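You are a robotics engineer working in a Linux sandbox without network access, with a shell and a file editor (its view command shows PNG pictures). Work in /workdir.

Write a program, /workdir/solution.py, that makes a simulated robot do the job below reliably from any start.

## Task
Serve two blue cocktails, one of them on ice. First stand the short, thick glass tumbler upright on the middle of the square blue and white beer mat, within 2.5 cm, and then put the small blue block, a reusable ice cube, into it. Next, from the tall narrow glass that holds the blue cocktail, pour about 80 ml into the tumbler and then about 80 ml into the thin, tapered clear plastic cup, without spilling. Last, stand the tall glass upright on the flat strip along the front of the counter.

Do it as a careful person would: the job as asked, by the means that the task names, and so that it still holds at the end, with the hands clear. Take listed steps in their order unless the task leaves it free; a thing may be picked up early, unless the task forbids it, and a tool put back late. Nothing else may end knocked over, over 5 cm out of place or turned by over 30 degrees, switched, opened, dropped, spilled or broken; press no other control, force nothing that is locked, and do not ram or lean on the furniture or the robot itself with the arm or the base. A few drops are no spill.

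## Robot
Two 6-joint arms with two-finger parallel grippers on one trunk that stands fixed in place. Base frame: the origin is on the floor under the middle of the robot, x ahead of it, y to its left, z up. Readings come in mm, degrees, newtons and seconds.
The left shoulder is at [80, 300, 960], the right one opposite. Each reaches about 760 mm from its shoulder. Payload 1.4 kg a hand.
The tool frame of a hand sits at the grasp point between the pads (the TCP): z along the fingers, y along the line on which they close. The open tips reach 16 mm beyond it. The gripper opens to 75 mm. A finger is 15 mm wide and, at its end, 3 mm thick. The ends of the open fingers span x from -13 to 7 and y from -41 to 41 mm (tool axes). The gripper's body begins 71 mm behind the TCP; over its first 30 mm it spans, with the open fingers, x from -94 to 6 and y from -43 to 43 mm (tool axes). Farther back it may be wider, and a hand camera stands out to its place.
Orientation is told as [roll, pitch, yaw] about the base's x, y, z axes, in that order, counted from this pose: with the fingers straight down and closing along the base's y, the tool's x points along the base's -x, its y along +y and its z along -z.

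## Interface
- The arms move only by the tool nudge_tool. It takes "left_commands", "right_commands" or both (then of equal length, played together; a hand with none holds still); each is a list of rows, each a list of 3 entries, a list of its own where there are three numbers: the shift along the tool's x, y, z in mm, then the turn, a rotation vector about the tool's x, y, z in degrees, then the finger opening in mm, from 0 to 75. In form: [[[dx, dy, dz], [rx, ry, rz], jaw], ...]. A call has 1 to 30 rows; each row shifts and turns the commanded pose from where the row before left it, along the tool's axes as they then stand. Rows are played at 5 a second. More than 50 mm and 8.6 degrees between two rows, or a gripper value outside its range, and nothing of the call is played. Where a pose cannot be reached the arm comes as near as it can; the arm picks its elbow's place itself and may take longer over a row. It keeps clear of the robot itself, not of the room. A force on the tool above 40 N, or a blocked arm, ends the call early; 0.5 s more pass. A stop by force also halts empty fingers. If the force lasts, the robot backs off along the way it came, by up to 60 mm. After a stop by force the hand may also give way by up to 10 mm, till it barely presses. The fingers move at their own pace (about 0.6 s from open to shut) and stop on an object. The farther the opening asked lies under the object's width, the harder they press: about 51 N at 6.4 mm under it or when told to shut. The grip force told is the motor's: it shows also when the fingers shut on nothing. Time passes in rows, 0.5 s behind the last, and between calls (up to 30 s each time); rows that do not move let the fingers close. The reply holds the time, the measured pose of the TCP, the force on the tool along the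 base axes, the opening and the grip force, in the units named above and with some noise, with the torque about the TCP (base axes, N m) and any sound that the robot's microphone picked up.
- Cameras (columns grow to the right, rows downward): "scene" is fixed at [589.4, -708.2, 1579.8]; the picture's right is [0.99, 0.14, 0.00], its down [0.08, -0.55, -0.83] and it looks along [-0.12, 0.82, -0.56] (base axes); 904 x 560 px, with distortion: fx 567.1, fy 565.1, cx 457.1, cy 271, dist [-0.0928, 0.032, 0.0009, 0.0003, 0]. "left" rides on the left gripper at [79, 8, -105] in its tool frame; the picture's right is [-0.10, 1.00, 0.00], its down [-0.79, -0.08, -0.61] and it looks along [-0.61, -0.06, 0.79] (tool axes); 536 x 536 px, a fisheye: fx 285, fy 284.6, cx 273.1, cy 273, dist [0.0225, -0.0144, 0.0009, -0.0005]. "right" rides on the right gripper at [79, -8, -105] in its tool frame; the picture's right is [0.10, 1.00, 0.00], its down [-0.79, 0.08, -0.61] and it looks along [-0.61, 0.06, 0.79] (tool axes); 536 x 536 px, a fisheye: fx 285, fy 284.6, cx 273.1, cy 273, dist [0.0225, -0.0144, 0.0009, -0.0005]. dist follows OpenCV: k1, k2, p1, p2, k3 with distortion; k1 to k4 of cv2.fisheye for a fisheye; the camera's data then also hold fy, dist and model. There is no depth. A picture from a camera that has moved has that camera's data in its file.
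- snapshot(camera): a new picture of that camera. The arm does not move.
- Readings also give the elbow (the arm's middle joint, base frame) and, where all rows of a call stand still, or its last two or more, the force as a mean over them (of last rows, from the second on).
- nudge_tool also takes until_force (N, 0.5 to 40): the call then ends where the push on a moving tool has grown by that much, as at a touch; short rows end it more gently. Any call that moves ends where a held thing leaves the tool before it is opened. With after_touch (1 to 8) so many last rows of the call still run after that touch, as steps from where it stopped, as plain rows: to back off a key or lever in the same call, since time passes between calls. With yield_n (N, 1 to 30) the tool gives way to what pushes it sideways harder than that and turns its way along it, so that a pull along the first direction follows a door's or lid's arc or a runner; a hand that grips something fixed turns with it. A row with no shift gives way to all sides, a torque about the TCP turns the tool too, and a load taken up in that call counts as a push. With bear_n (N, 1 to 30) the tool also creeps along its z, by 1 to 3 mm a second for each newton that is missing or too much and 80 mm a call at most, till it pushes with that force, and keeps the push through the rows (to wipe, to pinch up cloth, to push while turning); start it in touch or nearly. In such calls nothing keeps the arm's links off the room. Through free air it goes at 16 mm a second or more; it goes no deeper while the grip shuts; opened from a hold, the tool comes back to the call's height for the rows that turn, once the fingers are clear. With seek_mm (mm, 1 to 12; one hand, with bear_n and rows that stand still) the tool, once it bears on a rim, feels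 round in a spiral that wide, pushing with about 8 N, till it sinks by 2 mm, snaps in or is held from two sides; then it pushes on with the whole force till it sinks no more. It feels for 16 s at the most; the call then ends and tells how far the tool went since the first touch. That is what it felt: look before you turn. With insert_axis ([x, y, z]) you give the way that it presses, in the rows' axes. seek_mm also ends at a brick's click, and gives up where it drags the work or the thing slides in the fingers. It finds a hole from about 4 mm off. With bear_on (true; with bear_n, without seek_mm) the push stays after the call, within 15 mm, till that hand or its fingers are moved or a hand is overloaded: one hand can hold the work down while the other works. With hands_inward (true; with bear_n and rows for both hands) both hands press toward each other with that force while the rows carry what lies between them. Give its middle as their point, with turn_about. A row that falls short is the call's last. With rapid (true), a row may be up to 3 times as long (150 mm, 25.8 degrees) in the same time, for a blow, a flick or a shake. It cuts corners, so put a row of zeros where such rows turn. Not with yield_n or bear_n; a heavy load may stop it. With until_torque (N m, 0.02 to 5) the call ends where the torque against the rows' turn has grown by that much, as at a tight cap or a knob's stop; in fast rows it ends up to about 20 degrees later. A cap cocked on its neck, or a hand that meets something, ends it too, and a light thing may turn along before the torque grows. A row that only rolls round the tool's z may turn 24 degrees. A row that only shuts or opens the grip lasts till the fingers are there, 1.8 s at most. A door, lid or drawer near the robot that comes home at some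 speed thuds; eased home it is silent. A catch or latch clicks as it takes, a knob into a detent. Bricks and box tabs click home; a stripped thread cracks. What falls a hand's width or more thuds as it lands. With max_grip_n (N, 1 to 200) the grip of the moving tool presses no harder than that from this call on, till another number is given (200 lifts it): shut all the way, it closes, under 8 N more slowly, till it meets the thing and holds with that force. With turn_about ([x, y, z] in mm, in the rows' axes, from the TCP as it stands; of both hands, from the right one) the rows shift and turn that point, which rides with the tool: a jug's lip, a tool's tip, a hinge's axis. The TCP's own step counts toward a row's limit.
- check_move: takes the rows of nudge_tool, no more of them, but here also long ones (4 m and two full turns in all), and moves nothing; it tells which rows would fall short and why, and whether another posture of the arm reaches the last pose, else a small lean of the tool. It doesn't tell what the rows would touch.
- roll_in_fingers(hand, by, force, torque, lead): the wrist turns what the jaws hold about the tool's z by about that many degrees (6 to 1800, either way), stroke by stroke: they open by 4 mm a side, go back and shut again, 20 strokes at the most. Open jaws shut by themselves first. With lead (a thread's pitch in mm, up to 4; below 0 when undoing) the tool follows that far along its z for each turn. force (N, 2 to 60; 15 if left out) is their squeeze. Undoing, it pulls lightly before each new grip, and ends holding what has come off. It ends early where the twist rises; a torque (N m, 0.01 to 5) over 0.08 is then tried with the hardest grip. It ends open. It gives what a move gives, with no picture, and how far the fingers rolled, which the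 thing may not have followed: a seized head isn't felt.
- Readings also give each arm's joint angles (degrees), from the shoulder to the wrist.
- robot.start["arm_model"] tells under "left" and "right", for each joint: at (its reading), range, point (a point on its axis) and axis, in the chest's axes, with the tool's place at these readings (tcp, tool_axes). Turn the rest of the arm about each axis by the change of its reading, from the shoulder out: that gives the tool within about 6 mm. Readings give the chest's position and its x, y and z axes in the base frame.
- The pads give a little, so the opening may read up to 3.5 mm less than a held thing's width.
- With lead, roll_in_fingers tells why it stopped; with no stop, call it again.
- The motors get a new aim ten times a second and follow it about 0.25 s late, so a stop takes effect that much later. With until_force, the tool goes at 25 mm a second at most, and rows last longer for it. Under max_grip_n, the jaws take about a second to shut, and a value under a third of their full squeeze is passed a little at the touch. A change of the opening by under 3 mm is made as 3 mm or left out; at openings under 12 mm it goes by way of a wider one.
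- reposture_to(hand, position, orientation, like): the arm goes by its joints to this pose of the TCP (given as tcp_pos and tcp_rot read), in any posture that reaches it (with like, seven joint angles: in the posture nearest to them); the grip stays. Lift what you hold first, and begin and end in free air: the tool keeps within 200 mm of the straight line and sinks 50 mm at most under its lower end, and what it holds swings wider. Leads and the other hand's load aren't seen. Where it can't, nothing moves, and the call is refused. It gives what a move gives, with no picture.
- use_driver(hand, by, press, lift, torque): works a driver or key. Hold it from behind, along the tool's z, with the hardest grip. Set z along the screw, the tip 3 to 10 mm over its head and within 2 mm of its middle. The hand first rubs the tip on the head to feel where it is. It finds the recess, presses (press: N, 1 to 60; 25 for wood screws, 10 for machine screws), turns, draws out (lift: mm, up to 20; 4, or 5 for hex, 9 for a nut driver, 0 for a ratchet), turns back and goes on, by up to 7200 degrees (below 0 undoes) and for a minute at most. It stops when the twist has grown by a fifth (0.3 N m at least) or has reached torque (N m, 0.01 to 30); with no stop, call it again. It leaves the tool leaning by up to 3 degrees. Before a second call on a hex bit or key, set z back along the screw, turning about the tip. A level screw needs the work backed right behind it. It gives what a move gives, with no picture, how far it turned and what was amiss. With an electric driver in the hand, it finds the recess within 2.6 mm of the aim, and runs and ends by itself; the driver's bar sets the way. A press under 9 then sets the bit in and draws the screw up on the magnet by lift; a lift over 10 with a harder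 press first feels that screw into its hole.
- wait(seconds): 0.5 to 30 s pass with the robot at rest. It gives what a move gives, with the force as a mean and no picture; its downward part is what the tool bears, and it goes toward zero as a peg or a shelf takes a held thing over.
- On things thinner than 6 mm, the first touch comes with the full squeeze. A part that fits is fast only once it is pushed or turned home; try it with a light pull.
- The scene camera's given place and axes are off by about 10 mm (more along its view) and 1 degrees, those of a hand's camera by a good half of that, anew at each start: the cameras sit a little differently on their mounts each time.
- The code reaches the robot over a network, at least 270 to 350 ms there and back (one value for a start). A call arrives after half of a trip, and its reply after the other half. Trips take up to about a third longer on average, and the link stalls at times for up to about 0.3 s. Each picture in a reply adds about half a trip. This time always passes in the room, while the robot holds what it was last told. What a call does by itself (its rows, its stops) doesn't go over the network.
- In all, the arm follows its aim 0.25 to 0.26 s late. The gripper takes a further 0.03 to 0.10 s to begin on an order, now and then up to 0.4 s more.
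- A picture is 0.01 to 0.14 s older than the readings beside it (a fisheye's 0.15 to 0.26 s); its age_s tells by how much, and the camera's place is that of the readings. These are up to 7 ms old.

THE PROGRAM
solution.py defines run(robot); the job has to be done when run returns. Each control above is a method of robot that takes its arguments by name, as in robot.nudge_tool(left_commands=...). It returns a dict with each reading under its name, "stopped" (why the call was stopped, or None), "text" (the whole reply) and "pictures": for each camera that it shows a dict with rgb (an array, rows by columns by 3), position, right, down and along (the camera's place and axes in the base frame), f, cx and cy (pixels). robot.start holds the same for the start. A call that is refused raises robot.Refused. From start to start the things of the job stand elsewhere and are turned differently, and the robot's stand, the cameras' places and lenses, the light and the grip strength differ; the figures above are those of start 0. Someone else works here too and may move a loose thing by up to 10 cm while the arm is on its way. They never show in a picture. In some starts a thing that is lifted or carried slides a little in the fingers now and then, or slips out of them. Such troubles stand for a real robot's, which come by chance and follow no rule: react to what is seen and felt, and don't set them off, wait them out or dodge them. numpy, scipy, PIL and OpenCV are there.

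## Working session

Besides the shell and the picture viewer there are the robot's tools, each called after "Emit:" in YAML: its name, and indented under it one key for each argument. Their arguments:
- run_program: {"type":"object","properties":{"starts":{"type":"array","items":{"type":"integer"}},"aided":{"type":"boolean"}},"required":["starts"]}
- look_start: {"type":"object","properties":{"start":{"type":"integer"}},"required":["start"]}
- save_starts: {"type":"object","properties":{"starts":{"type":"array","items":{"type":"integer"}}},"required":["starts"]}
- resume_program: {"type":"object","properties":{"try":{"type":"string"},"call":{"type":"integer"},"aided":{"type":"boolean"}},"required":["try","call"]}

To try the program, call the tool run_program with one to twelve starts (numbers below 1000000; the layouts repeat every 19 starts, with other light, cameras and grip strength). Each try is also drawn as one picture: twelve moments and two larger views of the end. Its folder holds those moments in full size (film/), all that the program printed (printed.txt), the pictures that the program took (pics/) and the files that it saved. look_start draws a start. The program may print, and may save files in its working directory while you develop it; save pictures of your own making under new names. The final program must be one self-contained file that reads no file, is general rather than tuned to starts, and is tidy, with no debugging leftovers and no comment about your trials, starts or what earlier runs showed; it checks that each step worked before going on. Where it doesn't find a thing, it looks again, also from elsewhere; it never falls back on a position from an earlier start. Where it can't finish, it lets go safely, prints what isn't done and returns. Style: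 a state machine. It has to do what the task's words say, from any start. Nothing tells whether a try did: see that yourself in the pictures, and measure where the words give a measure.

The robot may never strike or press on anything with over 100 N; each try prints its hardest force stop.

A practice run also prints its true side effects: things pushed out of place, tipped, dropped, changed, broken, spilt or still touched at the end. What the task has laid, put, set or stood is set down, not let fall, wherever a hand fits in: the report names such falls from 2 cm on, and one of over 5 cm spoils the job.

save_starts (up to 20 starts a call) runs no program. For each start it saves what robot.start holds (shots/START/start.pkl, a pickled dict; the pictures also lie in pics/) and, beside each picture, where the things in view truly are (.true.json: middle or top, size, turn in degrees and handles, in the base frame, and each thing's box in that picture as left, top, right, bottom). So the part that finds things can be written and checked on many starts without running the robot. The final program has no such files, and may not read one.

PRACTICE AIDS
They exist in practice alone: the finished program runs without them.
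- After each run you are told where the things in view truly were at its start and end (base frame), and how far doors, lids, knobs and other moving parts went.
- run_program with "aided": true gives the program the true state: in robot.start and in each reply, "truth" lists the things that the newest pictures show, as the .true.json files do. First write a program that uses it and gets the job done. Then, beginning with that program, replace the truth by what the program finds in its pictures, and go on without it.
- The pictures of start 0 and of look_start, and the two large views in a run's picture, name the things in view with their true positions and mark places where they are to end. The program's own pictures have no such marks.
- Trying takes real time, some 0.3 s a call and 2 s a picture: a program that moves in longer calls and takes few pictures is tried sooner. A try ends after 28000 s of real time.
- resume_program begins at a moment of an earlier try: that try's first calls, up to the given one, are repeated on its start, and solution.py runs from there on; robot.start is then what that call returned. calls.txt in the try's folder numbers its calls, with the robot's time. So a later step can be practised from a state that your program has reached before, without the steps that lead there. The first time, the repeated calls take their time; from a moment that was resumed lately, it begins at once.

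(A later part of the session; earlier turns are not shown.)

```bash
cd /workdir && cp -r src /tmp/src_before && python3 - <<'E'
import re
def sub(f,a,b,n=1):
    s=open(f).read(); assert s.count(a)>=1,(f,a); open(f,'w').write(s.replace(a,b) if n==0 else s.replace(a,b,n))
# --- shapes
f='src/c_shapes.py'
sub(f,'''    def flank(self, view, place):
        """Pixels from the middle of the traced line to its clear background."""
        return 0.5 * self.line_width / view.pixel_size(place[:3] + self.height * UP) + 1.6 if self.line_width else 1.0
''','''    def flank(self, view, foot):
        """Pixels from the middle of the traced line to its clear background."""
        return 0.5 * self.line_width / view.pixel_size(foot + self.height * UP) + 1.6 if self.line_width else 1.0
''')
sub(f,'shape.flank(view, np.median(places, 0))','shape.flank(view, np.median(places, 0)[:3])')
s=open(f).read(); a=s.index('def fit(view, shape, place, reaches):'); b=s.index('def line_maps(')
s=s[:a]+'''def fit_outline(view, shape, pose_for, start, spread, reaches):
    """Fits the unknowns from which pose_for() makes a shape's foot and axes to the shape's outline in a picture.

    Returns them, their covariance and the share of the visible outline that was found.
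    """
    x = start

    def pixels_for(local, x):
        return view.project(posed(local, *pose_for(x)))

    for reach in reaches:
        foot, axes = pose_for(x)
        local, tangents = shape.outline((view.position - foot) @ axes)
        pixels = pixels_for(local, x)
        normals = across(pixels_for(local + 0.1 * tangents, x) - pixels)
        offsets, weights = trace(view, shape, pixels, normals, reach, shape.flank(view, foot))
        targets = pixels + offsets[:, None] * normals

        def residuals(x):
            return dot(pixels_for(local, x) - targets, normals)

        x, covariance = solve(residuals, x, weights, spread, start, 0.5 + 0.3 * reach)
    marks = shape.marks(view, pixels_for(local, x), normals, weights * (np.abs(residuals(x)) < 1.0))
    return x, covariance, float(marks.sum() / max(np.sum(view.sees(pixels)), 0.7 * len(pixels)))


def fit(view, shape, place):
    """Fits a standing shape to a picture. It may seem raised and tilted, as from a camera whose pose is off."""
    def pose_for(x):
        axes = turn([x[4], x[5], 0]) @ turn([0, 0, x[3]])
        return x[:3] + shape.height * (UP - axes[:, 2]), axes

    spread = np.array([50, 50, 20, shape.yaw_play, view.tilt_play, view.tilt_play], float)
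    x, covariance, score = fit_outline(view, shape, pose_for, np.r_[place, 0.0, 0.0], spread, shape.reaches(view))
    return Sighting(x[:4], x[4:], np.delete(np.delete(covariance, 3, 0), 3, 1), score)


'''+s[b:]
s=s.replace('def reaches(self, view, place):','def reaches(self, view):').replace('fit(view, shape, place, shape.reaches(view, place))','fit(view, shape, place)')
open(f,'w').write(s)

# --- hand
f='src/f_hand.py'
sub(f,'''        return self.foot + 0.36 * SHAPES[self.name].height * self.axes[:, 2]
''','''        return self.foot + 0.36 * SHAPES[self.name].height * self.axes[:, 2]

    def lean(self):
        """The turn that would right it while the tool is at its pitch and points along x."""
        return np.degrees(np.cross(attitude(0, self.pitch) @ self.axes[:, 2], UP))

    def upright(self, azimuth):
        """The tool's axes at which it is upright, with the fingers towards `azimuth`."""
        return attitude(azimuth, 0) @ FINGERS_DOWN @ turn(self.lean()) @ attitude(0, self.pitch)

    def slid(self, x):
        """The foot and axes after a slide along the tool's x and z and a swing between the pads."""
        swing = turn([0, x[2], 0])
        return swing @ self.foot + [x[0], 0, x[1]], swing @ self.axes
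''')
sub(f,'''    def error(self):
''','''    def lost_load(self):
        return bool(self.load) and self.width() < max(self.load.width - 5, 0.4 * self.load.width)

    def error(self):
''')

# --- map
f='src/g_map.py'
sub(f,'"""Takes a sighting in and corrects the view\'s pose."""','"""Takes a sighting in and corrects the view\'s pose. Returns False for a sighting that can\'t be true."""')
sub(f,'''        for moved in (name not in self.places, True):
            if moved:
''','''        before = dict(self.places), self.covariance.copy()
        for moved in (name not in self.places, True):
            if moved:
''')
sub(f,'''            if surprise @ np.linalg.solve(spread, surprise) < 18:
                gain = self.covariance @ slope.T @ np.linalg.inv(spread)
                self.apply(gain @ surprise)
                self.covariance -= gain @ spread @ gain.T
                break
        view.position, view.axes = eye.camera(view, eye.offsets)
        self.places[name][3] = sighting.place[3] + turn_vector(view.axes @ axes.T)[2]
''','''            if surprise @ np.linalg.solve(spread, surprise) < (40 if moved else 18):
                break
        else:
            self.places, self.covariance = before
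            return False
        gain = self.covariance @ slope.T @ np.linalg.inv(spread)
        self.apply(gain @ surprise)
        self.covariance -= gain @ spread @ gain.T
        view.position, view.axes = eye.camera(view, eye.offsets)
        self.places[name][3] = sighting.place[3] + turn_vector(view.axes @ axes.T)[2]
        return True
''')

# --- plan
f='src/h_plan.py'
sub(f,'''    target: str
''','''    target: str
    rim: np.ndarray    # the middle of its rim when this was planned
''')
sub(f,'''        upright = attitude(self.azimuth, load.pitch)
        upright = Rotation.align_vectors([UP], [upright @ load.axes[:, 2]])[0].as_matrix() @ upright
''','''        upright = load.upright(self.azimuth)
''')
sub(f,'axes = attitude(bearing(feet - hand.arm.base) + swing, load.pitch)','axes = load.upright(bearing(feet - hand.arm.base) + swing)')
sub(f,'''        radial, tilts, best = bearing(self.world.top(target) - hand.arm.base), np.array([0, 15, 30, 42, 55, 70, 84]), None
''','''        rim, tilts, best = self.world.top(target), np.array([0, 15, 30, 42, 55, 70, 84]), None
        radial = bearing(rim - hand.arm.base)
''')
sub(f,'Pour(target, radial + swing + aside','Pour(target, rim, radial + swing + aside')
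sub(f,'''        axes = attitude(azimuth, hand.load.pitch if hand.load else draw(15, 65, count))
''','''        axes = hand.load.upright(azimuth) if hand.load else attitude(azimuth, draw(15, 65, count))
''')
sub(f,'''        positions = place[:3] + shape.height * UP + draw(150, 420, count)[:, None] * away - axes @ hand.mount[0]
''','''        eyes = place[:3] + shape.height * UP + draw(150, shape.farthest_view - 40, count)[:, None] * away
        positions = eyes - axes @ hand.mount[0]
''')
sub(f,'''        costs[(comforts < 5 * (travel > 0)) | (shares < 0.55) | (slopes < shape.lowest_view)] = np.inf
''','''        costs[(comforts < 5 * (travel > 0)) | (shares < 0.55) | (slopes < shape.lowest_view)
              | (distances > shape.farthest_view - 30)] = np.inf
''')

# --- level
f='src/i_level.py'
s=open(f).read(); a=s.index('GLASS_FLOOR = 13.0'); b=s.index('def disc_edges(')
s=s[:a]+'''GLASS_FLOOR = 13.3                                        # the thickness of its bottom
LEVELS = np.arange(GLASS_FLOOR, GLASS.height, 0.25)
BORES = np.linspace(27.45, 30.0, len(LEVELS))             # its inner radius at each level
VOLUMES = np.cumsum(np.pi * BORES ** 2) * 0.25 / 1000     # ml up to each level
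BORE = 29.0


def capacity(tilts):
    """The most ml that the tall glass holds at some tilts."""
    dry = np.clip((BORES[-1] - (GLASS.height - LEVELS) / np.tan(np.radians(tilts))[..., None]) / BORES, -1, 1)
    return (np.arccos(dry) - dry * np.sqrt(1 - dry ** 2)) @ BORES ** 2 * 0.25 / 1000


def brimming_tilt(volume):
    """The tilt at which the tall glass just holds a volume."""
    tilts = np.linspace(89, 10, 159)
    return float(np.interp(volume, capacity(tilts), tilts))


def wall(angles, heights):
    """Points on the outside of the tall glass, which widens a little towards its rim."""
    angles, heights = np.broadcast_arrays(np.asarray(angles, float), np.asarray(heights, float))
    radii = np.interp(heights, [0, GLASS.height], [29.2, GLASS.radius])
    return radii[..., None] * heading(angles) + heights[..., None] * UP


'''+s[b:]
s=s.replace("        self.last = guesses[k], edges[k], steps[k]\n","")
open(f,'w').write(s)
E
sed -n 30,100p src/i_level.py | head -5; python3 - <<'E'
import sys; sys.path.insert(0,'/workdir/dev')
from util import *
from scipy.signal import find_peaks
m=module('i_z'); D=pickle.load(open('/tmp/gdata.pkl','rb')); rng=np.random.default_rng(0)
for d in D:
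    if not d['load']: continue
    v=m.View(d['pic']); v.position,v.axes=d['mount']; L=m.Load(*d['load']); c=m.CloseUp(v)
    t0=time.time(); L2,sc=c.locate(L,np.array([9,4,1.5,1.5,6.]),rng)
    lv=m.LEVELS; S=c.level_scores(L2,m.UP@d['pose'][1],lv); pk=find_peaks(S,distance=14)[0]; pk=pk[np.argsort(-S[pk])][:3]
    print(d['name'],'%.2f'%sc,'grip %.1f'%(-L2.foot@L2.axes[:,2]),L2.lean().round(1),'|',' '.join('%.1f:%.2f'%(lv[k],S[k]) for k in pk),'V %.0f'%m.VOLUMES[pk[0]],'%.1fs'%(time.time()-t0))
E
```

```text
def disc_edges(eye, height, index, normal=UP):
    """Where the near and the far edge of a disc in the tall glass show on its wall, through matter of some index."""
    span, radius = np.radians(np.linspace(-55, 55, 28)), GLASS.ring
    away, level = np.hypot(eye[..., :1], eye[..., 1:2]), eye[..., 2:]
08:0:155 0.91 grip 85.1 [-0.5 -0.1  0. ] | 14.1:0.91 91.0:0.62 17.6:0.54 V 2 0.4s
08:0:164 0.94 grip 89.0 [-0.1  2.3  0. ] | 14.6:0.72 78.8:0.71 19.3:0.65 V 4 0.4s
08:0:173 0.87 grip 95.5 [-0.4  0.8  0. ] | 15.8:0.81 78.0:0.60 20.6:0.53 V 7 0.4s
08:0:184 0.87 grip 95.6 [-0.6  1.   0. ] | 15.8:0.83 65.0:0.70 20.6:0.53 V 7 0.4s
08:0:195 0.84 grip 95.6 [-0.6  0.9  0. ] | 47.5:0.93 15.8:0.82 19.6:0.54 V 84 0.4s
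08:1:108 0.91 grip 85.0 [-0.2 -0.6  0. ] | 14.1:0.83 91.0:0.70 18.6:0.55 V 2 0.4s
08:1:118 0.87 grip 84.9 [-0.3 -0.5  0. ] | 14.1:0.86 77.3:0.79 17.8:0.59 V 2 0.4s
08:1:130 0.87 grip 85.6 [-0.  -1.1  0. ] | 14.3:0.87 64.3:0.86 18.1:0.60 V 3 0.4s
08:1:136 0.78 grip 85.1 [-0.3 -1.1  0. ] | 14.3:0.91 63.3:0.83 22.3:0.46 V 3 0.4s
08:1:146 0.77 grip 85.2 [ 0.4 -1.1  0. ] | 14.3:0.95 41.0:0.88 17.8:0.61 V 3 0.4s
08:1:156 0.78 grip 85.1 [ 0.3 -1.3  0. ] | 34.5:0.99 14.3:0.95 149.1:0.50 V 52 0.4s
08:17:107 0.87 grip 86.3 [-0.2 -2.   0. ] | 14.6:0.83 18.3:0.65 94.3:0.63 V 4 0.4s
08:17:117 0.85 grip 86.1 [-0.1 -1.4  0. ] | 14.1:0.84 18.1:0.67 83.8:0.60 V 2 0.4s
08:17:129 0.85 grip 86.0 [ 0.1 -1.4  0. ] | 14.1:0.86 65.3:0.81 19.1:0.66 V 2 0.4s
08:17:139 0.74 grip 85.8 [-0.4 -1.6  0. ] | 64.3:0.81 14.1:0.79 18.8:0.44 V 126 0.3s
08:17:149 0.71 grip 85.8 [-0.2 -1.4  0. ] | 41.8:0.85 13.8:0.82 17.8:0.49 V 69 0.4s
08:17:159 0.72 grip 85.7 [-0.4 -1.4  0. ] | 34.3:0.98 13.8:0.84 23.8:0.41 V 51 0.4s
08:5:106 0.89 grip 84.0 [ 0.1 -0.3  0. ] | 14.1:0.84 27.1:0.75 90.5:0.63 V 2 0.4s
08:5:114 0.88 grip 83.9 [ 0.2  0.1 -0. ] | 14.1:0.86 81.3:0.80 26.6:0.77 V 2 0.4s
08:5:122 0.89 grip 84.0 [ 0.2  0.  -0. ] | 13.8:0.91 65.3:0.78 25.6:0.76 V 2 0.4s
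08:5:131 0.88 grip 84.1 [ 0.4  0.1 -0. ] | 13.8:0.91 61.5:0.89 25.6:0.78 V 2 0.4s
08:5:138 0.76 grip 84.5 [ 0.1 -0.5  0. ] | 14.3:0.82 62.0:0.66 19.8:0.45 V 3 0.4s
08:5:148 0.76 grip 84.5 [ 0.2  2.  -0. ] | 13.8:0.92 35.3:0.91 19.1:0.44 V 2 0.4s
08:5:158 0.76 grip 84.8 [ 0.8  2.3 -0. ] | 35.8:0.95 13.8:0.90 148.6:0.55 V 55 0.4s
08:5:169 0.76 grip 85.0 [ 1.3  2.4 -0. ] | 34.8:0.92 13.8:0.92 19.1:0.48 V 52 0.4s
08:5:178 0.75 grip 86.5 [-0.   5.6  0. ] | 31.1:0.81 15.3:0.48 20.6:0.32 V 43 0.4s
```

```bash
cd /workdir && python3 - <<'E'
def sub(f,a,b,n=1):
    s=open(f).read(); assert s.count(a)>=1,(f,a); open(f,'w').write(s.replace(a,b,n))
f='src/i_level.py'
s=open(f).read(); a=s.index('    def level_scores(')
s=s[:a]+'''    def volume(self, load, up, bounds, expected):
        """The ml in the glass, from the edges of the cocktail's surface, and how well these show."""
        eye, up, scores = (self.view.position - load.foot) @ load.axes, up @ load.axes, []
        possible = (VOLUMES > max(bounds[0], 17)) & (VOLUMES < bounds[1])
        levels, volumes = LEVELS[possible], VOLUMES[possible]
        for tilts in zip(*combinations(*[(-2.4, -1.2, 0, 1.2, 2.4)] * 2)):
            curves = np.stack(disc_edges(eye, levels[:, None], 1.35, turn([*tilts, 0]) @ up), 1)
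            edges, steps = self.follow(curves, load.foot, load.axes)
            scores.append(edges @ [0.6, 0.4] + steps @ [0.4, 0.1] - 0.008 * np.sum(np.square(tilts)))
        scores = np.max(scores, 0)
        surprise = 0 if expected is None else np.minimum(((volumes - expected) / 40) ** 2, 1)
        k = np.argmax(scores + 0.004 * levels - 0.2 * surprise)   # edges behind the glass show low down only
        return float(volumes[k]), float(scores[k])
'''
s=s.replace('''        xx, xy, yy = (cv2.GaussianBlur((a * b).mean(2), (0, 0), 1.2) for a, b in ((right, right), (right, down), (down, down)))
''','''        xx, xy, yy = (cv2.GaussianBlur(part.mean(2), (0, 0), 1.2) for part in (right ** 2, right * down, down ** 2))
''')
open(f,'w').write(s)

f='src/j_crew.py'
sub(f,'def spot(self, view, name, region, least):','def spot(self, view, name, region, least, expected=None):')
sub(f,'''        lifts, leeway = ((-16, 0, 16), 30) if view.fisheye else ((0,), 55 if shape.height < 50 else 35)
        for sighting in find(clean, shape, region, lifts, leeway):
''','''        lifts, leeway = (shape.lifts, 30) if view.fisheye else ((0,), 55 if shape.height < 50 else 35)
        for sighting in find(clean, shape, region, lifts, leeway, expected):
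''')
sub(f,'''            if sighting.score >= least and not crowded:
                world.absorb(view, name, sighting)
                return True
''','''            if sighting.score >= least and not crowded and world.absorb(view, name, sighting):
                return True
''')
sub(f,'''        middle, corners = self.world.places[name][:2], np.array([[-1], [1]])
        return (self.spot(view, name, middle + corners * min(25 + 2 * self.world.doubt(name), 70), 0.55)
                or far and self.spot(view, name, middle + corners * 130, 0.68))
''','''        place, corners = self.world.places[name].copy(), np.array([[-1], [1]])
        return (self.spot(view, name, place[:2] + corners * min(25 + 2 * self.world.doubt(name), 70), 0.55, place)
                or self.spot(view, name, place[:2] + corners * 130, 0.68))
''')
sub(f,'def update(self, view, name, far=True):','def update(self, view, name):')
sub(f,'''            share, distance, slope = self.planner.sights(hand, position[None], axes[None], name, world.places[name])
            if name == wanted or share > 0.6 and distance < 450 and slope > SHAPES[name].lowest_view:
                if self.update(view, name):
                    found.add(name)
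''','''            shape = SHAPES[name]
            share, distance, slope = self.planner.sights(hand, position[None], axes[None], name, world.places[name])
            shows = share > 0.6 and distance < shape.farthest_view - 10 and slope > shape.lowest_view
            if (shows or name == wanted) and self.update(view, name):
                found.add(name)
''')
sub(f,'''    def search(self, name, scene):
''','''    def close_in(self, name, near):
        """Looks at a thing from about the pose that near() gives for it, till it is found where it was."""
        for _ in range(4):
            before = self.world.top(name)
            view = self.inspect(name, near())
            if flat_distance(before, self.world.top(name)) < 25:
                return view
        raise Setback(f"the {name} doesn't stay put")

    def search(self, name, scene):
''')
s=open(f).read(); a=s.index('    def check_hold(self):'); b=s.index('    def set_down(self, pose):')
s=s[:a]+'''    def check_hold(self):
        if self.hand.lost_load():
            raise Setback(f"the {self.hand.load.name} slipped out")

    def choose_grasp(self, hands, name, onward):
        grasp = self.planner.grasp(hands, name, onward)
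        if not grasp:
            raise Setback(f"the {name} can't be taken")
        return grasp

    def last_look(self, name):
        """Where a thing just before the open fingers stands, or None if it isn't about where the map has it."""
        hand, place = self.hand, self.world.places[name]
        if name == "glass":
            view, (position, axes) = hand.in_tool_axes(hand.look()), hand.pose()
            load = Load(name, (place[:3] - position) @ axes, axes.T, GLASS_PITCH, 0.0)
            load, score = CloseUp(view).locate(load, np.array([4, 6, 6, 2, 2.0]), self.planner.random)
            seen = position + axes @ (load.foot + GLASS_GRIP * load.axes[:, 2])
            return np.r_[seen[:2], place[2:]] if score > 0.52 else None
        view, found = self.observe()
        if name not in found and fit(view, SHAPES[name], self.world.places[name]).score < 0.4:
            return None
        return self.world.places[name]

    def approach(self, name, onward):
        """Brings a hand to where it is ready to take a thing, and makes sure of the thing. Returns the grasp."""
        def ready():
            grasp = self.choose_grasp(self.hands, name, onward)
            self.use(grasp.hand)
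            grasp.hand.grip(OPENINGS[name])
            return grasp.ready

        for _ in range(3):
            self.close_in(name, ready)
            grasp, planned = self.choose_grasp([self.hand], name, onward), self.world.top(name)
            self.go(grasp.ready)
            self.hand.settle()
            place = self.last_look(name)
            if place is not None and flat_distance(place, planned) < 12:
                self.world.places[name] = place
                return grasp._replace(pose=(grasp.pose[0] + self.world.top(name) - planned, grasp.pose[1]))
        raise Setback(f"the {name} doesn't show before the fingers")

    def pick(self, name, onward):
        """Takes a thing and lifts it, with a grasp from which the job can go on (see Planner.grasp)."""
        grasp, world = self.approach(name, onward), self.world
        hand = grasp.hand
        hand.move([grasp.pose], speed=60.0)
        hand.settle(tries=2)
        position, axes = hand.pose()
        foot = (world.places[name][:3] - position) @ axes
        foot[1] = grasp.load.foot[1]
        width, (narrowest, widest) = hand.grip(0.0), self.HELD_WIDTHS[name]
        if not narrowest < width < widest:
            hand.grip(OPENINGS[name])
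            hand.move([grasp.ready], speed=60.0)
            raise Setback(f"the fingers missed the {name}")
        hand.load = grasp.load._replace(foot=foot, width=width)
        hand.centre = hand.load.centre()
        del world.places[name]
        world.loosen(hand, 0.2)
        hand.move([raised(grasp.pose, LIFT)], speed=30.0, weight=SHAPES[name].weight)
        self.check_hold()
        hand.settle(4.0, 2.0, tries=2)

'''+s[b:]
s=s.replace('''    def stand_at(self, spots):
        """Stands the load on the handiest of some spots."""
        pose, comfort = self.planner.placing(self.hand, self.hand.load, spots) if len(spots) else (None, -1)
        if comfort < 0:
''','''    def stand_at(self, spots, least=0.0):
        """Stands the load on the handiest of some spots, if that is comfortable enough."""
        pose, comfort = self.planner.placing(self.hand, self.hand.load, spots) if len(spots) else (None, -np.inf)
        if comfort < least:
''')
open(f,'w').write(s)

f='src/c_shapes.py'
sub(f,'''    farthest_view = 460.0
''','''    farthest_view = 460.0
    lifts = (-16, 0, 16)  # the seeming heights at which a hand's camera seeks it
''')
sub(f,'    slack, lowest_view, farthest_view = 0.8, 22.0, 380.0\n','    slack, lowest_view, farthest_view, lifts = 0.8, 22.0, 380.0, (-18, -9, 0, 9, 18)\n')

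f='src/k_job.py'
s=open(f).read()
s=s.replace('''        self.lag = 0.0                              # tilt that a pour needs beyond the reckoned one
        self.setbacks = 0
''','''        self.pour = None                            # the way to pour into the vessel that is next
        self.lag = 1.8                              # tilt that a pour needs beyond the reckoned one
        self.tipped = None                          # the tool's axes at the steepest of a pour not yet gauged
        self.tips = self.setbacks = 0
''')
s=s.replace('return self.pour if self.iced and self.thirsty() else self.stand_glass','return self.plan_pour if self.iced and self.thirsty() else self.stand_glass')
a=s.index('    def place_tumbler(self):'); b=s.index('    def room_for_fingers(')
s=s[:a]+'''    def place_tumbler(self):
        crew, hand = self.crew, self.crew.hand
        crew.close_in("mat", lambda: raised(self.planner.placing(hand, hand.load, [self.world.top("mat")])[0], LIFT))
        crew.stand_at([self.world.top("mat")])
        crew.inspect("tumbler", hand.aim)
        return self.choose()

    def cube_placing(self, hand, load):
        return self.planner.placing(hand, load, [self.world.top("tumbler") - 45 * UP], ["tumbler"])

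    def take_cube(self):
        self.take("cube", lambda hand, load: self.cube_placing(hand, load)[1])
        return self.choose()

    def lower_cube(self):
        crew, hand = self.crew, self.crew.hand
        view = crew.close_in("tumbler", lambda: raised(self.cube_placing(hand, hand.load)[0], 65))
        hand.locate_load(view)
        (_, axes), comfort = self.cube_placing(hand, hand.load)
        if comfort < 0:
            crew.stand_at(self.planner.free_spots("cube", [self.strip - 40, self.strip], np.arange(-240, 241, 30)))
            return self.choose()
        hover = self.world.top("tumbler") + 12 * UP - axes @ hand.load.foot, axes
        crew.go(raised(hover, 6))
        hand.move([hover], speed=40.0)
        hand.settle(1.5, 1.2)
        opening = hand.load.width + 7
        depth = self.room_for_fingers(hover, opening)
        for share in (0.5, 1.0):
            hand.move([raised(hover, -share * depth)], speed=35.0)
            crew.check_hold()
            if hand.error()[0][2] < -12:
                hand.move([raised(hover, 6)], speed=40.0)
                raise Setback("the cube caught on the rim")
            hand.settle(2.0, 2.0, tries=int(share < 1))
        hand.grip(opening)
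        crew.unload()
        hand.move([raised(hover, 6)], speed=60.0, weight=0.0, trim=np.zeros(6))
        hand.grip(OPENINGS["cube"])
        return self.check_ice

    def check_ice(self):
        """Looks whether the tumbler's inside is blue; if not, the cube has to be found again."""
        crew, pose = self.crew, self.crew.hand.aim
        for higher in (0, 50, 100):
            view = crew.inspect("tumbler", raised(pose, higher))
            inside = np.stack(combinations((-9, 0, 9), (-9, 0, 9), (28, 38, 48)), 1)
            pixels = view.project(self.world.places["tumbler"][None, :3] + inside)
            if np.mean(view.sees(pixels) & (sample(view.channels["blue"], pixels) > 0.15)) > 0.6:
                self.iced = True
                self.world.confirmed.add("cube")
                break
        else:
            self.world.forget("cube")
        return self.choose()

'''+s[b:]
a=s.index('    def gauge(self, view, expected):'); b=s.index('    def stand_glass(self):')
s=s[:a]+'''    def plan_pour(self):
        hand = self.crew.hand
        self.pour, comfort = self.planner.pour(hand, hand.load, self.thirsty()[0])
        return self.gauge_glass if comfort > 0 else self.stand_glass

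    def beside_vessel(self):
        positions, axes = self.pour.poses(self.world, self.crew.hand.load, np.zeros(1))
        return positions[0], axes[0]

    def gauge_glass(self):
        """Looks at the vessel and at the glass: how it sits in the fingers and how much has left it."""
        crew, hand, target = self.crew, self.crew.hand, self.pour.target
        for higher in (0, 40, 80):
            close_up = CloseUp(hand.in_tool_axes(crew.inspect(target, raised(self.beside_vessel(), higher))))
            load, score = close_up.locate(hand.load, np.array([9, 4, 1.5, 1.5, 6]), self.planner.random)
            if score > 0.55:
                hand.load, hand.centre = load, load.centre()
                volume, score = close_up.volume(load, UP @ hand.pose()[1], *self.likely_volume())
                if score > 0.42:
                    break
        else:
            raise Setback("the level in the glass can't be read")
        if self.tipped is not None:
            self.served[target] += self.volume - volume
            self.lag = np.clip(load.tilt(self.tipped) - brimming_tilt(volume), -3, 7)
        self.volume, self.tipped = volume, None
        if target not in self.thirsty():
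            return self.choose()
        if abs(load.foot @ load.axes[:, 2] + GLASS_GRIP) > 16 or np.linalg.norm(load.lean()) > 9:
            return self.stand_glass
        return self.tip_glass if flat_distance(self.pour.rim, self.world.top(target)) < 25 else self.plan_pour

    def likely_volume(self):
        """The bounds of what the glass can hold now, and what it most likely holds."""
        if self.volume is None:
            return (120, 320), None
        if self.tipped is None:
            return (self.volume - 20, self.volume + 20), self.volume
        tilt = max(self.crew.hand.load.tilt(self.tipped) - self.lag, 1)
        return (0, self.volume + 12), min(self.volume, capacity(tilt))

    def tip_glass(self):
        """Tips the glass briskly to the brink, slowly on and back. The first pour stays well short of a serving."""
        crew, hand, served = self.crew, self.crew.hand, self.served[self.pour.target]
        self.tips += 1
        if self.tips > self.TIPS:
            raise Setback(f"too little runs into the {self.pour.target}")
        portion = self.SERVING + 1 - served - (28 if served < 25 else 0)
        tilt = min(brimming_tilt(self.volume - portion) + self.lag, 87)

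        def sweep(end, rate, **options):
            start = hand.load.tilt(hand.aim[1])
            tilts = np.linspace(start, end, 2 + int(abs(end - start) / 4))[1:]
            hand.move(list(zip(*self.pour.poses(self.world, hand.load, tilts))), 110.0, rate, **options)
            crew.check_hold()

        crew.go(self.beside_vessel())
        trim, self.tipped = hand.trim, hand.pose()[1]
        try:
            sweep(brimming_tilt(self.volume) + self.lag - 6, 22.0)
            hand.settle(3.0, 1.0, tries=2)
            sweep(tilt, 4.0)
            hand.reading = self.robot.wait(seconds=2.0)
            self.tipped = hand.pose()[1]
        finally:
            sweep(0, 25.0, trim=trim)
        return self.gauge_glass

'''+s[b:]
s=s.replace('''    SETBACKS = 10
''','''    TIPS, SETBACKS = 16, 10   # the most that are made, and put up with
''')
a=s.index('    def recover(self):'); b=s.index('def run(robot):')
s=s[:a]+'''    def recover(self):
        """After a setback: if the load is gone, lifts the hand clear and looks for it."""
        crew, hand = self.crew, self.crew.hand
        hand.reading = self.robot.wait(seconds=0.5)
        if hand.lost_load():
            name = hand.load.name
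            self.world.forget(name)
            crew.unload()
            hand.move([raised(hand.aim, 40)], speed=60.0, weight=0.0, trim=np.zeros(6))
            hand.grip(OPENINGS[name])
            if name == "cube" and flat_distance(hand.aim[0], self.world.top("tumbler")) < 70:
                return self.check_ice
        return self.choose()

    def give_up(self):
        crew = self.crew
        if crew.hand.load:
            crew.stand_at(self.planner.free_spots(crew.hand.load.name, [self.strip], np.arange(-480, 481, 30)), -3)
        crew.park()


'''+s[b:]
open(f,'w').write(s)

f='src/f_hand.py'
s=open(f).read(); a=s.index('    def slid(self, x):'); b=s.index('class Hand:')
s=s[:a]+'''    def tilt(self, axes):
        """How far it is from upright while the tool has these axes."""
        return float(np.degrees(np.arccos(np.clip(axes[2] @ self.axes[:, 2], -1, 1))))


'''+s[b:]
s=s.replace('''    def calibrate(self):
''','''    def locate_load(self, view):
        """Finds in a view of this hand's camera how the load has slid and swung between the pads."""
        def pose_for(x):
            swing = turn([0, x[2], 0])
            return swing @ self.load.foot + [x[0], x[3], x[1]], swing @ self.load.axes

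        view = self.masked(self.in_tool_axes(view), self.width(), None)
        x, _, score = fit_outline(view, SHAPES[self.load.name], pose_for, np.zeros(4), np.array([8, 8, 8, 1.0]),
                                  (24, 16, 10, 4, 2, 1.5))
        if score > 0.5:
            foot, axes = pose_for(x)
            self.load = self.load._replace(foot=foot, axes=axes)

    def calibrate(self):
''')
open(f,'w').write(s)
E
cat > dev/tcube.py <<'E'
from runv import *
m=module()
for run in sorted(glob.glob('runs/%s*'%sys.argv[1])):
    L0=None
    for r,h,v,T in replay(m,run,lambda r:'lower_cube' in r['tag']):
        if h and h.load:
            L0=L0 or h.load; o=[]
            for d in ([0,0,0],[7,0,4],[-7,0,-5]):
                h.load=L0._replace(foot=L0.foot+d); f=m.fit_outline
                def g(*a):
                    x=f(*a); o.append('%.2f'%x[2]); return x
                m.fit_outline=g; h.locate_load(v); m.fit_outline=f; o+=[(h.load.foot-L0.foot).round(1),h.load.lean()[1].round(1)]
            print(run[5:],r['n'],*o)
E
python3 dev/tcube.py 008
```

```text
008_start0 89 0.62 [ 1.8  0.5 -2.3] -1.2 0.56 [-2.3  0.   0.4] 7.7 0.62 [ 1.6  0.5 -2.3] -0.8
008_start0 91 0.92 [ 1.2 -0.2  0.4] -2.0 0.77 [-1.1 -0.1  0.7] 3.9 0.92 [ 1.1 -0.2  0.4] -1.7
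008_start0 93 0.82 [ 1.3 -0.1  0.2] -1.9 0.67 [-0.8 -0.1  0.3] 3.8 0.82 [ 1.2 -0.1  0.2] -1.7
008_start0 95 0.86 [ 1.  -0.1  0.2] -1.3 0.71 [-0.9 -0.1  0.5] 3.8 0.86 [ 0.9 -0.1  0.2] -0.9
008_start1 53 0.91 [-0.4  0.1  0.2] -0.8 0.91 [-0.4  0.1  0.2] -0.8 0.91 [-0.3  0.1  0.1] -0.8
008_start1 55 0.89 [-0.5  0.1  0.2] -0.4 0.89 [-0.5  0.1  0.3] -0.4 0.89 [-0.4  0.1  0.2] -0.4
008_start1 57 0.91 [-0.4  0.1  0.2] -0.6 0.91 [-0.4  0.1  0.3] -0.6 0.91 [-0.3  0.1  0.2] -0.7
008_start1 59 0.91 [-0.3  0.1  0.2] -0.7 0.91 [-0.4  0.1  0.2] -0.7 0.91 [-0.3  0.1  0.2] -0.7
008_start17 56 0.95 [1.4 0.1 0.8] 0.0 0.95 [1.3 0.1 0.9] 0.3 0.95 [1.5 0.1 0.7] -0.3
008_start17 58 0.95 [1.3 0.1 0.8] 0.2 0.95 [1.2 0.1 0.9] 0.5 0.95 [1.4 0.1 0.8] -0.1
008_start17 60 0.95 [1.2 0.1 1. ] 0.4 0.95 [1.1 0.1 1.1] 0.7 0.95 [1.3 0.1 0.9] 0.1
008_start17 62 0.95 [1.3 0.2 0.9] 0.2 0.95 [1.2 0.2 1. ] 0.5 0.95 [1.4 0.2 0.9] -0.1
008_start5 53 0.91 [-0.1 -0.1 -0.1] -0.9 0.93 [-0.1 -0.1 -0.1] -0.6 0.91 [ 0.  -0.1 -0.2] -1.0
008_start5 55 0.93 [-0.1 -0.2 -0.2] -0.8 0.93 [-0.1 -0.2 -0.1] -0.6 0.91 [ 0.  -0.2 -0.3] -1.0
008_start5 57 0.93 [-0.1 -0.2 -0.1] -0.7 0.93 [-0.2 -0.2  0. ] -0.4 0.91 [ 0.  -0.2 -0.2] -1.0
008_start5 59 0.93 [-0.1 -0.1 -0.2] -0.8 0.93 [-0.1 -0.1 -0.1] -0.5 0.91 [ 0.  -0.1 -0.2] -0.9
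```

```bash
cd /workdir && python3 - <<'E'
def sub(f,a,b,n=1):
    s=open(f).read(); assert s.count(a)>=1,(f,a); open(f,'w').write(s.replace(a,b,n))
f='src/k_job.py'
s=open(f).read(); a=s.index('    def run(self):'); b=s.index('    # -- what is left to do')
s=s[:a]+'''    def run(self):
        state, steps, setbacks = self.prepare, 0, 0
        while state and setbacks < self.SETBACKS + 3:
            steps += 1
            try:
                state = state() if steps < self.STEPS and setbacks < self.SETBACKS else self.give_up()
            except (Setback, self.robot.Refused) as setback:
                print(f"Setback: {setback}")
                state, setbacks = self.recover, setbacks + 1
        for step in self.undone():
            print(f"Not done: {step}")

'''+s[b:]
open(f,'w').write(s)
sub(f,'    TIPS, SETBACKS = 16, 10   # the most that are made, and put up with\n','    STEPS, SETBACKS = 90, 10   # after so many of either, the job is given up\n')
sub(f,'        self.tips = self.setbacks = 0\n','')
sub(f,'''        self.tips += 1
        if self.tips > self.TIPS:
            raise Setback(f"too little runs into the {self.pour.target}")
''','')
sub(f,'''        crew = self.crew
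        if crew.hand.load:
            crew.stand_at(self.planner.free_spots(crew.hand.load.name, [self.strip], np.arange(-480, 481, 30)), -3)
        crew.park()
''','''        crew, load = self.crew, self.crew.hand.load
        if load and not crew.hand.lost_load():
            crew.stand_at(self.planner.free_spots(load.name, [self.strip], np.arange(-480, 481, 30)), -3)
        crew.unload()
        crew.park()
''')
f='dev/devlog.py'
sub(f,"'prepare survey take_tumbler place_tumbler take_cube lower_cube take_glass pour stand_glass finish recover give_up'","'prepare survey take_tumbler place_tumbler take_cube lower_cube check_ice take_glass plan_pour gauge_glass tip_glass stand_glass finish recover give_up'")
s=open(f).read(); a=s.index('EXTRA = ['); b=s.index('def finish_log')
s=s[:a]+'''EXTRA = [
    (Job, 'gauge_glass', lambda j, r, *a: say('  GAUGE', 'V %.1f' % j.volume, j.served, 'lag %.2f' % j.lag)),
    (CloseUp, 'volume', lambda c, r, *a: say('  level', r, 'bounds', a[2], 'expected', a[3])),
    (CloseUp, 'locate', lambda c, r, *a: say('  located %.2f' % r[1], 'shift', r[0].foot - a[0].foot, 'grip %.1f' % (-r[0].foot @ r[0].axes[:, 2]), 'lean', r[0].lean())),
    (Job, 'tip_glass', lambda j, r, *a: say('  TIP had %.2f' % j.crew.hand.load.tilt(j.tipped), 'plan', j.pour.direction - j.pour.azimuth, j.pour.azimuth)),
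    (Job, 'room_for_fingers', lambda j, r, *a: say('  depth', r)),
    (Job, 'check_ice', lambda j, r, *a: say('  iced', j.iced)),
    (Crew, 'last_look', lambda c, r, n: say('  last look', n, r if r is None else (r - c.world.places[n])[:2])),
    (Hand, 'locate_load', lambda h, r, *a: say('  load in hand', h.load.foot, h.load.lean())),
]
'''+s[b:]
s=s.replace("JOB[0].volume, 'setbacks', JOB[0].setbacks)","JOB[0].volume)")
s=s.replace("""    say('  saw', getattr(view.eye, 'name', 'scene'), name,""","""    if not r: return say('  REJECTED', name, s.place, s.tilt, s.score)
    say('  saw', getattr(view.eye, 'name', 'scene'), name,""")
s=s.replace("""        for t in r.get('truth', []): s.truth[t['name']] = t
""","""        for t in r.get('truth', []):
            o = s.truth.get(t['name'])
            if o and JOB and t['name'] in NM.values() and flat_distance(o['centre'], t['centre']) > 8 and not any(h.load and NM[h.load.name] == t['name'] for h in JOB[0].crew.hands):
                say('  TRUTH moved', t['name'], np.array(o['centre']), '->', np.array(t['centre']))
            s.truth[t['name']] = t
""")
s=s.replace("def a_spot(c, r, view, name, region, least):","def a_spot(c, r, view, name, region, least, *a):")
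open(f,'w').write(s)
open('dev/e6.py','w').write('''

def run(robot):
    job = instrument(robot); Job.SETBACKS = 5
    try:
        job.run()
    except Exception:
        traceback.print_exc(); say(traceback.format_exc())
    finally:
        finish_log()
''')
f='dev/fake.py'
s=open(f).read(); a=s.index("    for k in('measure_cube'"); b=s.index("    pick=m.Crew.pick")
s=s[:a]+'''    V=[200]; m.Hand.locate_load=lambda *a:None; m.Hand.in_tool_axes=lambda *a:None
    class CU:
        def __init__(s,v): pass
        def locate(s,l,*a): return l,1
        def volume(s,l,*a):
            if J.tipped is not None: V[0]=min(V[0],m.capacity(l.tilt(J.tipped)-2.5))
            return V[0],1
    m.CloseUp=CU; m.fit=lambda *a:m.Sighting(0,0,0,1)
    def ice(j): j.iced=True; return j.choose()
    m.Job.check_ice=ice; SB=[]; rec=m.Job.recover
    m.Job.recover=lambda j:(SB.append(1),rec(j))[1]
'''+s[b:]
s=s.replace("J.setbacks,{n","len(SB),{k:round(v) for k,v in J.served.items()},{n").replace("if J.setbacks else","if SB else")
open(f,'w').write(s)
E
python3 dev/fake.py 0 2>&1 | cut -c1-220
```

```text
0 t 240 pics 30 cpu 2.3 ['tumbler:l52', 'tumbler:r35', 'cube:l48', 'fall 26', 'glass:r75'] setbacks 0 {'tumbler': 83, 'cup': 83} 
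Not done: standing the tumbler on the mat
Not done: putting the ice cube into the tumbler
Not done: pouring into the tumbler
Not done: pouring into the cup
Not done: standing the tall glass on the strip
1 t 1256 pics 223 cpu 17.9 ['tumbler:r60', 'tumbler:r45', 'tumbler:r45', 'tumbler:r45', 'tumbler:r45', 'tumbler:r45', 'tumbler:r45', 'tumbler:r45', 'tumbler:r45', 'tumbler:r45', 'tumbler:r45', 'tumbler:r45', 'tumbler:r45
2 t 220 pics 27 cpu 2.2 ['tumbler:r52', 'glass:r75', 'cube:r35', 'fall 21', 'glass:r75'] setbacks 0 {'tumbler': 84, 'cup': 83} 
Not done: standing the tumbler on the mat
Not done: putting the ice cube into the tumbler
Not done: pouring into the tumbler
Not done: pouring into the cup
Not done: standing the tall glass on the strip
3 t 1181 pics 223 cpu 13.6 ['tumbler:r45', 'tumbler:r45', 'tumbler:r45', 'tumbler:r45', 'tumbler:r45', 'tumbler:r45', 'tumbler:r45', 'tumbler:r45', 'tumbler:r45', 'tumbler:r45', 'tumbler:r45', 'tumbler:r45', 'tumbler:r45
4 t 222 pics 30 cpu 2.2 ['tumbler:r60', 'tumbler:r25', 'cube:r30', 'fall 19', 'glass:r75'] setbacks 0 {'tumbler': 83, 'cup': 83} 
5 t 211 pics 30 cpu 2.3 ['tumbler:r52', 'tumbler:r25', 'cube:r24', 'fall 17', 'glass:r75'] setbacks 0 {'tumbler': 83, 'cup': 83} 
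Not done: standing the tumbler on the mat
Not done: putting the ice cube into the tumbler
Not done: pouring into the tumbler
Not done: pouring into the cup
Not done: standing the tall glass on the strip
6 t 1340 pics 222 cpu 10.5 ['tumbler:l60', 'tumbler:r52', 'tumbler:r52', 'tumbler:r52', 'tumbler:r52', 'tumbler:r52', 'tumbler:r52', 'tumbler:r52', 'tumbler:r52', 'tumbler:r52', 'tumbler:r52', 'tumbler:r52', 'tumbler:r52
7 t 236 pics 31 cpu 2.5 ['tumbler:l45', 'tumbler:r35', 'cube:l44', 'fall 24', 'glass:r75'] setbacks 0 {'tumbler': 83, 'cup': 83} 
Not done: standing the tumbler on the mat
Not done: putting the ice cube into the tumbler
Not done: pouring into the tumbler
Not done: pouring into the cup
Not done: standing the tall glass on the strip
8 t 1257 pics 222 cpu 9.1 ['tumbler:l52', 'tumbler:l52', 'tumbler:l52', 'tumbler:l52', 'tumbler:l52', 'tumbler:l52', 'tumbler:l52', 'tumbler:l52', 'tumbler:l52', 'tumbler:l52', 'tumbler:l52', 'tumbler:l52', 'tumbler:l52'
9 t 224 pics 29 cpu 2.2 ['tumbler:r52', 'tumbler:r35', 'cube:r44', 'fall 24', 'glass:r75'] setbacks 0 {'tumbler': 83, 'cup': 83} 
10 t 225 pics 30 cpu 2.1 ['tumbler:l45', 'tumbler:l35', 'cube:l35', 'fall 21', 'glass:r75'] setbacks 0 {'tumbler': 84, 'cup': 83} 
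Not done: standing the tumbler on the mat
Not done: putting the ice cube into the tumbler
Not done: pouring into the tumbler
Not done: pouring into the cup
Not done: standing the tall glass on the strip
11 t 1147 pics 222 cpu 12.9 ['tumbler:l52', 'tumbler:r45', 'tumbler:r45', 'tumbler:r45', 'tumbler:r45', 'tumbler:r45', 'tumbler:r45', 'tumbler:r45', 'tumbler:r45', 'tumbler:r45', 'tumbler:r45', 'tumbler:r45', 'tumbler:r4
12 t 222 pics 29 cpu 2.4 ['tumbler:l52', 'tumbler:r25', 'cube:r30', 'fall 19', 'glass:r75'] setbacks 0 {'tumbler': 83, 'cup': 82} 
13 t 236 pics 30 cpu 2.1 ['tumbler:l52', 'tumbler:r25', 'cube:l35', 'fall 21', 'glass:r75'] setbacks 0 {'tumbler': 83, 'cup': 83} 
14 t 235 pics 31 cpu 2.2 ['tumbler:l45', 'tumbler:r35', 'cube:l44', 'fall 24', 'glass:r75'] setbacks 0 {'tumbler': 84, 'cup': 83} 
Not done: standing the tumbler on the mat
Not done: putting the ice cube into the tumbler
Not done: pouring into the tumbler
Not done: pouring into the cup
Not done: standing the tall glass on the strip
15 t 1217 pics 222 cpu 8.0 ['tumbler:l52', 'tumbler:l52', 'tumbler:l52', 'tumbler:l52', 'tumbler:l52', 'tumbler:l52', 'tumbler:l52', 'tumbler:l52', 'tumbler:l52', 'tumbler:l52', 'tumbler:l52', 'tumbler:l52', 'tumbler:l52
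16 t 234 pics 30 cpu 2.6 ['tumbler:l52', 'tumbler:r25', 'cube:r44', 'fall 24', 'glass:r75'] setbacks 0 {'tumbler': 83, 'cup': 83} 
17 t 216 pics 30 cpu 2.7 ['tumbler:r45', 'tumbler:r25', 'cube:r17', 'fall 15', 'glass:r75'] setbacks 0 {'tumbler': 83, 'cup': 83} 
Not done: standing the tumbler on the mat
Not done: putting the ice cube into the tumbler
Not done: pouring into the tumbler
Not done: pouring into the cup
Not done: standing the tall glass on the strip
18 t 1227 pics 223 cpu 12.2 ['tumbler:r52', 'tumbler:r52', 'tumbler:r52', 'tumbler:r52', 'tumbler:r52', 'tumbler:r52', 'tumbler:r52', 'tumbler:r52', 'tumbler:r52', 'tumbler:r52', 'tumbler:r52', 'tumbler:r52', 'tumbler:r5
```

```bash
cd /workdir && cat > /tmp/t.py <<'E'
import sys; sys.path.insert(0,'/workdir/dev')
import fake, util
om=fake.module
def mod():
    m=om(); sd=m.Crew.set_down
    def sd2(c,pose):
        L=c.hand.load; print('target',pose[0]+pose[1]@L.foot,'foot',L.foot,'lean',L.lean()); sd(c,pose); print({k:v.round() for k,v in c.world.places.items()})
    m.Crew.set_down=sd2; m.Job.STEPS=7
    return m
fake.module=mod; fake.dry(1)
E
python3 /tmp/t.py | cut -c1-250
```

```text
target [560. -88. 902.] foot [72.59 37.5  48.28] lean [ 0. -0.  0.]
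{'mat': array([560., -88., 900., -93.]), 'cube': array([ 466., -113.,  900.,  -47.]), 'glass': array([ 478., -308.,  900.,   36.]), 'cup': array([ 700., -255.,  895.,  -90.]), 'tumbler': array([545., -95., 900., -54.])}
target [560. -88. 902.] foot [57.16 37.5  64.12] lean [ 0. -0.  0.]
{'mat': array([560., -88., 900., -93.]), 'cube': array([ 466., -113.,  900.,  -47.]), 'glass': array([ 478., -308.,  900.,   36.]), 'cup': array([ 700., -255.,  895.,  -90.]), 'tumbler': array([546., -95., 900., -73.])}
Not done: putting the ice cube into the tumbler
Not done: pouring into the tumbler
Not done: pouring into the cup
Not done: standing the tall glass on the strip
1 t 86 pics 15 cpu 0.9 ['tumbler:r60', 'tumbler:r45'] setbacks 0 {'tumbler': 0, 'cup': 0} 
```

```bash
cd /workdir && python3 - <<'E'
f='dev/fake.py'
s=open(f).read()
s=s.replace("    pick=m.Crew.pick\n","""    mv=m.Hand.move
    def mv2(h,*a,**k):
        mv(h,*a,**k); r.r[h.name+'_tcp_pos']=h.aim[0]; r.r[h.name+'_tcp_rot']=Ro.from_matrix(h.aim[1]@m.FINGERS_DOWN).as_euler('xyz',degrees=True)
    m.Hand.move=mv2
    pick=m.Crew.pick
""")
open(f,'w').write(s)
E
python3 dev/fake.py 0 2>&1 | cut -c1-200; dev/mk.sh e6
```

```text
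0 t 191 pics 25 cpu 1.8 ['tumbler:l52', 'cube:l52', 'fall 28', 'glass:r75'] setbacks 0 {'tumbler': 81, 'cup': 81} 
1 t 180 pics 25 cpu 1.7 ['tumbler:r60', 'cube:r40', 'fall 23', 'glass:r75'] setbacks 0 {'tumbler': 81, 'cup': 81} 
2 t 198 pics 27 cpu 2.0 ['tumbler:r52', 'glass:r75', 'cube:r35', 'fall 21', 'glass:r75'] setbacks 0 {'tumbler': 81, 'cup': 81} 
3 t 171 pics 25 cpu 1.6 ['tumbler:r45', 'cube:r44', 'fall 24', 'glass:r75'] setbacks 0 {'tumbler': 81, 'cup': 81} 
4 t 186 pics 25 cpu 1.5 ['tumbler:r60', 'cube:r30', 'fall 19', 'glass:r75'] setbacks 0 {'tumbler': 81, 'cup': 81} 
5 t 176 pics 25 cpu 1.9 ['tumbler:r52', 'cube:r24', 'fall 17', 'glass:r75'] setbacks 0 {'tumbler': 81, 'cup': 81} 
6 t 187 pics 24 cpu 1.9 ['tumbler:l60', 'cube:r56', 'fall 30', 'glass:r75'] setbacks 0 {'tumbler': 81, 'cup': 81} 
7 t 186 pics 26 cpu 2.3 ['tumbler:l45', 'cube:l44', 'fall 24', 'glass:r75'] setbacks 0 {'tumbler': 81, 'cup': 81} 
8 t 183 pics 24 cpu 1.9 ['tumbler:l52', 'cube:l52', 'fall 28', 'glass:r75'] setbacks 0 {'tumbler': 81, 'cup': 81} 
9 t 192 pics 24 cpu 2.0 ['tumbler:r52', 'cube:l56', 'fall 30', 'glass:r75'] setbacks 0 {'tumbler': 81, 'cup': 81} 
10 t 186 pics 25 cpu 1.9 ['tumbler:l45', 'cube:l35', 'fall 21', 'glass:r75'] setbacks 0 {'tumbler': 81, 'cup': 81} 
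11 t 185 pics 24 cpu 1.9 ['tumbler:l52', 'cube:r48', 'fall 26', 'glass:r75'] setbacks 0 {'tumbler': 81, 'cup': 81} 
12 t 185 pics 24 cpu 2.2 ['tumbler:l52', 'cube:r30', 'fall 19', 'glass:r75'] setbacks 0 {'tumbler': 81, 'cup': 81} 
13 t 187 pics 25 cpu 1.7 ['tumbler:l52', 'cube:l35', 'fall 21', 'glass:r75'] setbacks 0 {'tumbler': 81, 'cup': 81} 
14 t 186 pics 26 cpu 2.1 ['tumbler:l45', 'cube:l48', 'fall 26', 'glass:r75'] setbacks 0 {'tumbler': 81, 'cup': 81} 
15 t 204 pics 26 cpu 2.1 ['tumbler:l52', 'glass:l75', 'cube:l52', 'fall 28', 'glass:r75'] setbacks 0 {'tumbler': 81, 'cup': 81} 
16 t 200 pics 25 cpu 1.9 ['tumbler:l52', 'cube:r44', 'fall 24', 'glass:r75'] setbacks 0 {'tumbler': 81, 'cup': 81} 
17 t 178 pics 25 cpu 2.1 ['tumbler:r45', 'cube:r17', 'fall 15', 'glass:r75'] setbacks 0 {'tumbler': 81, 'cup': 81} 
18 t 172 pics 25 cpu 2.1 ['tumbler:r52', 'cube:r52', 'fall 28', 'glass:r75'] setbacks 0 {'tumbler': 81, 'cup': 81} 
```

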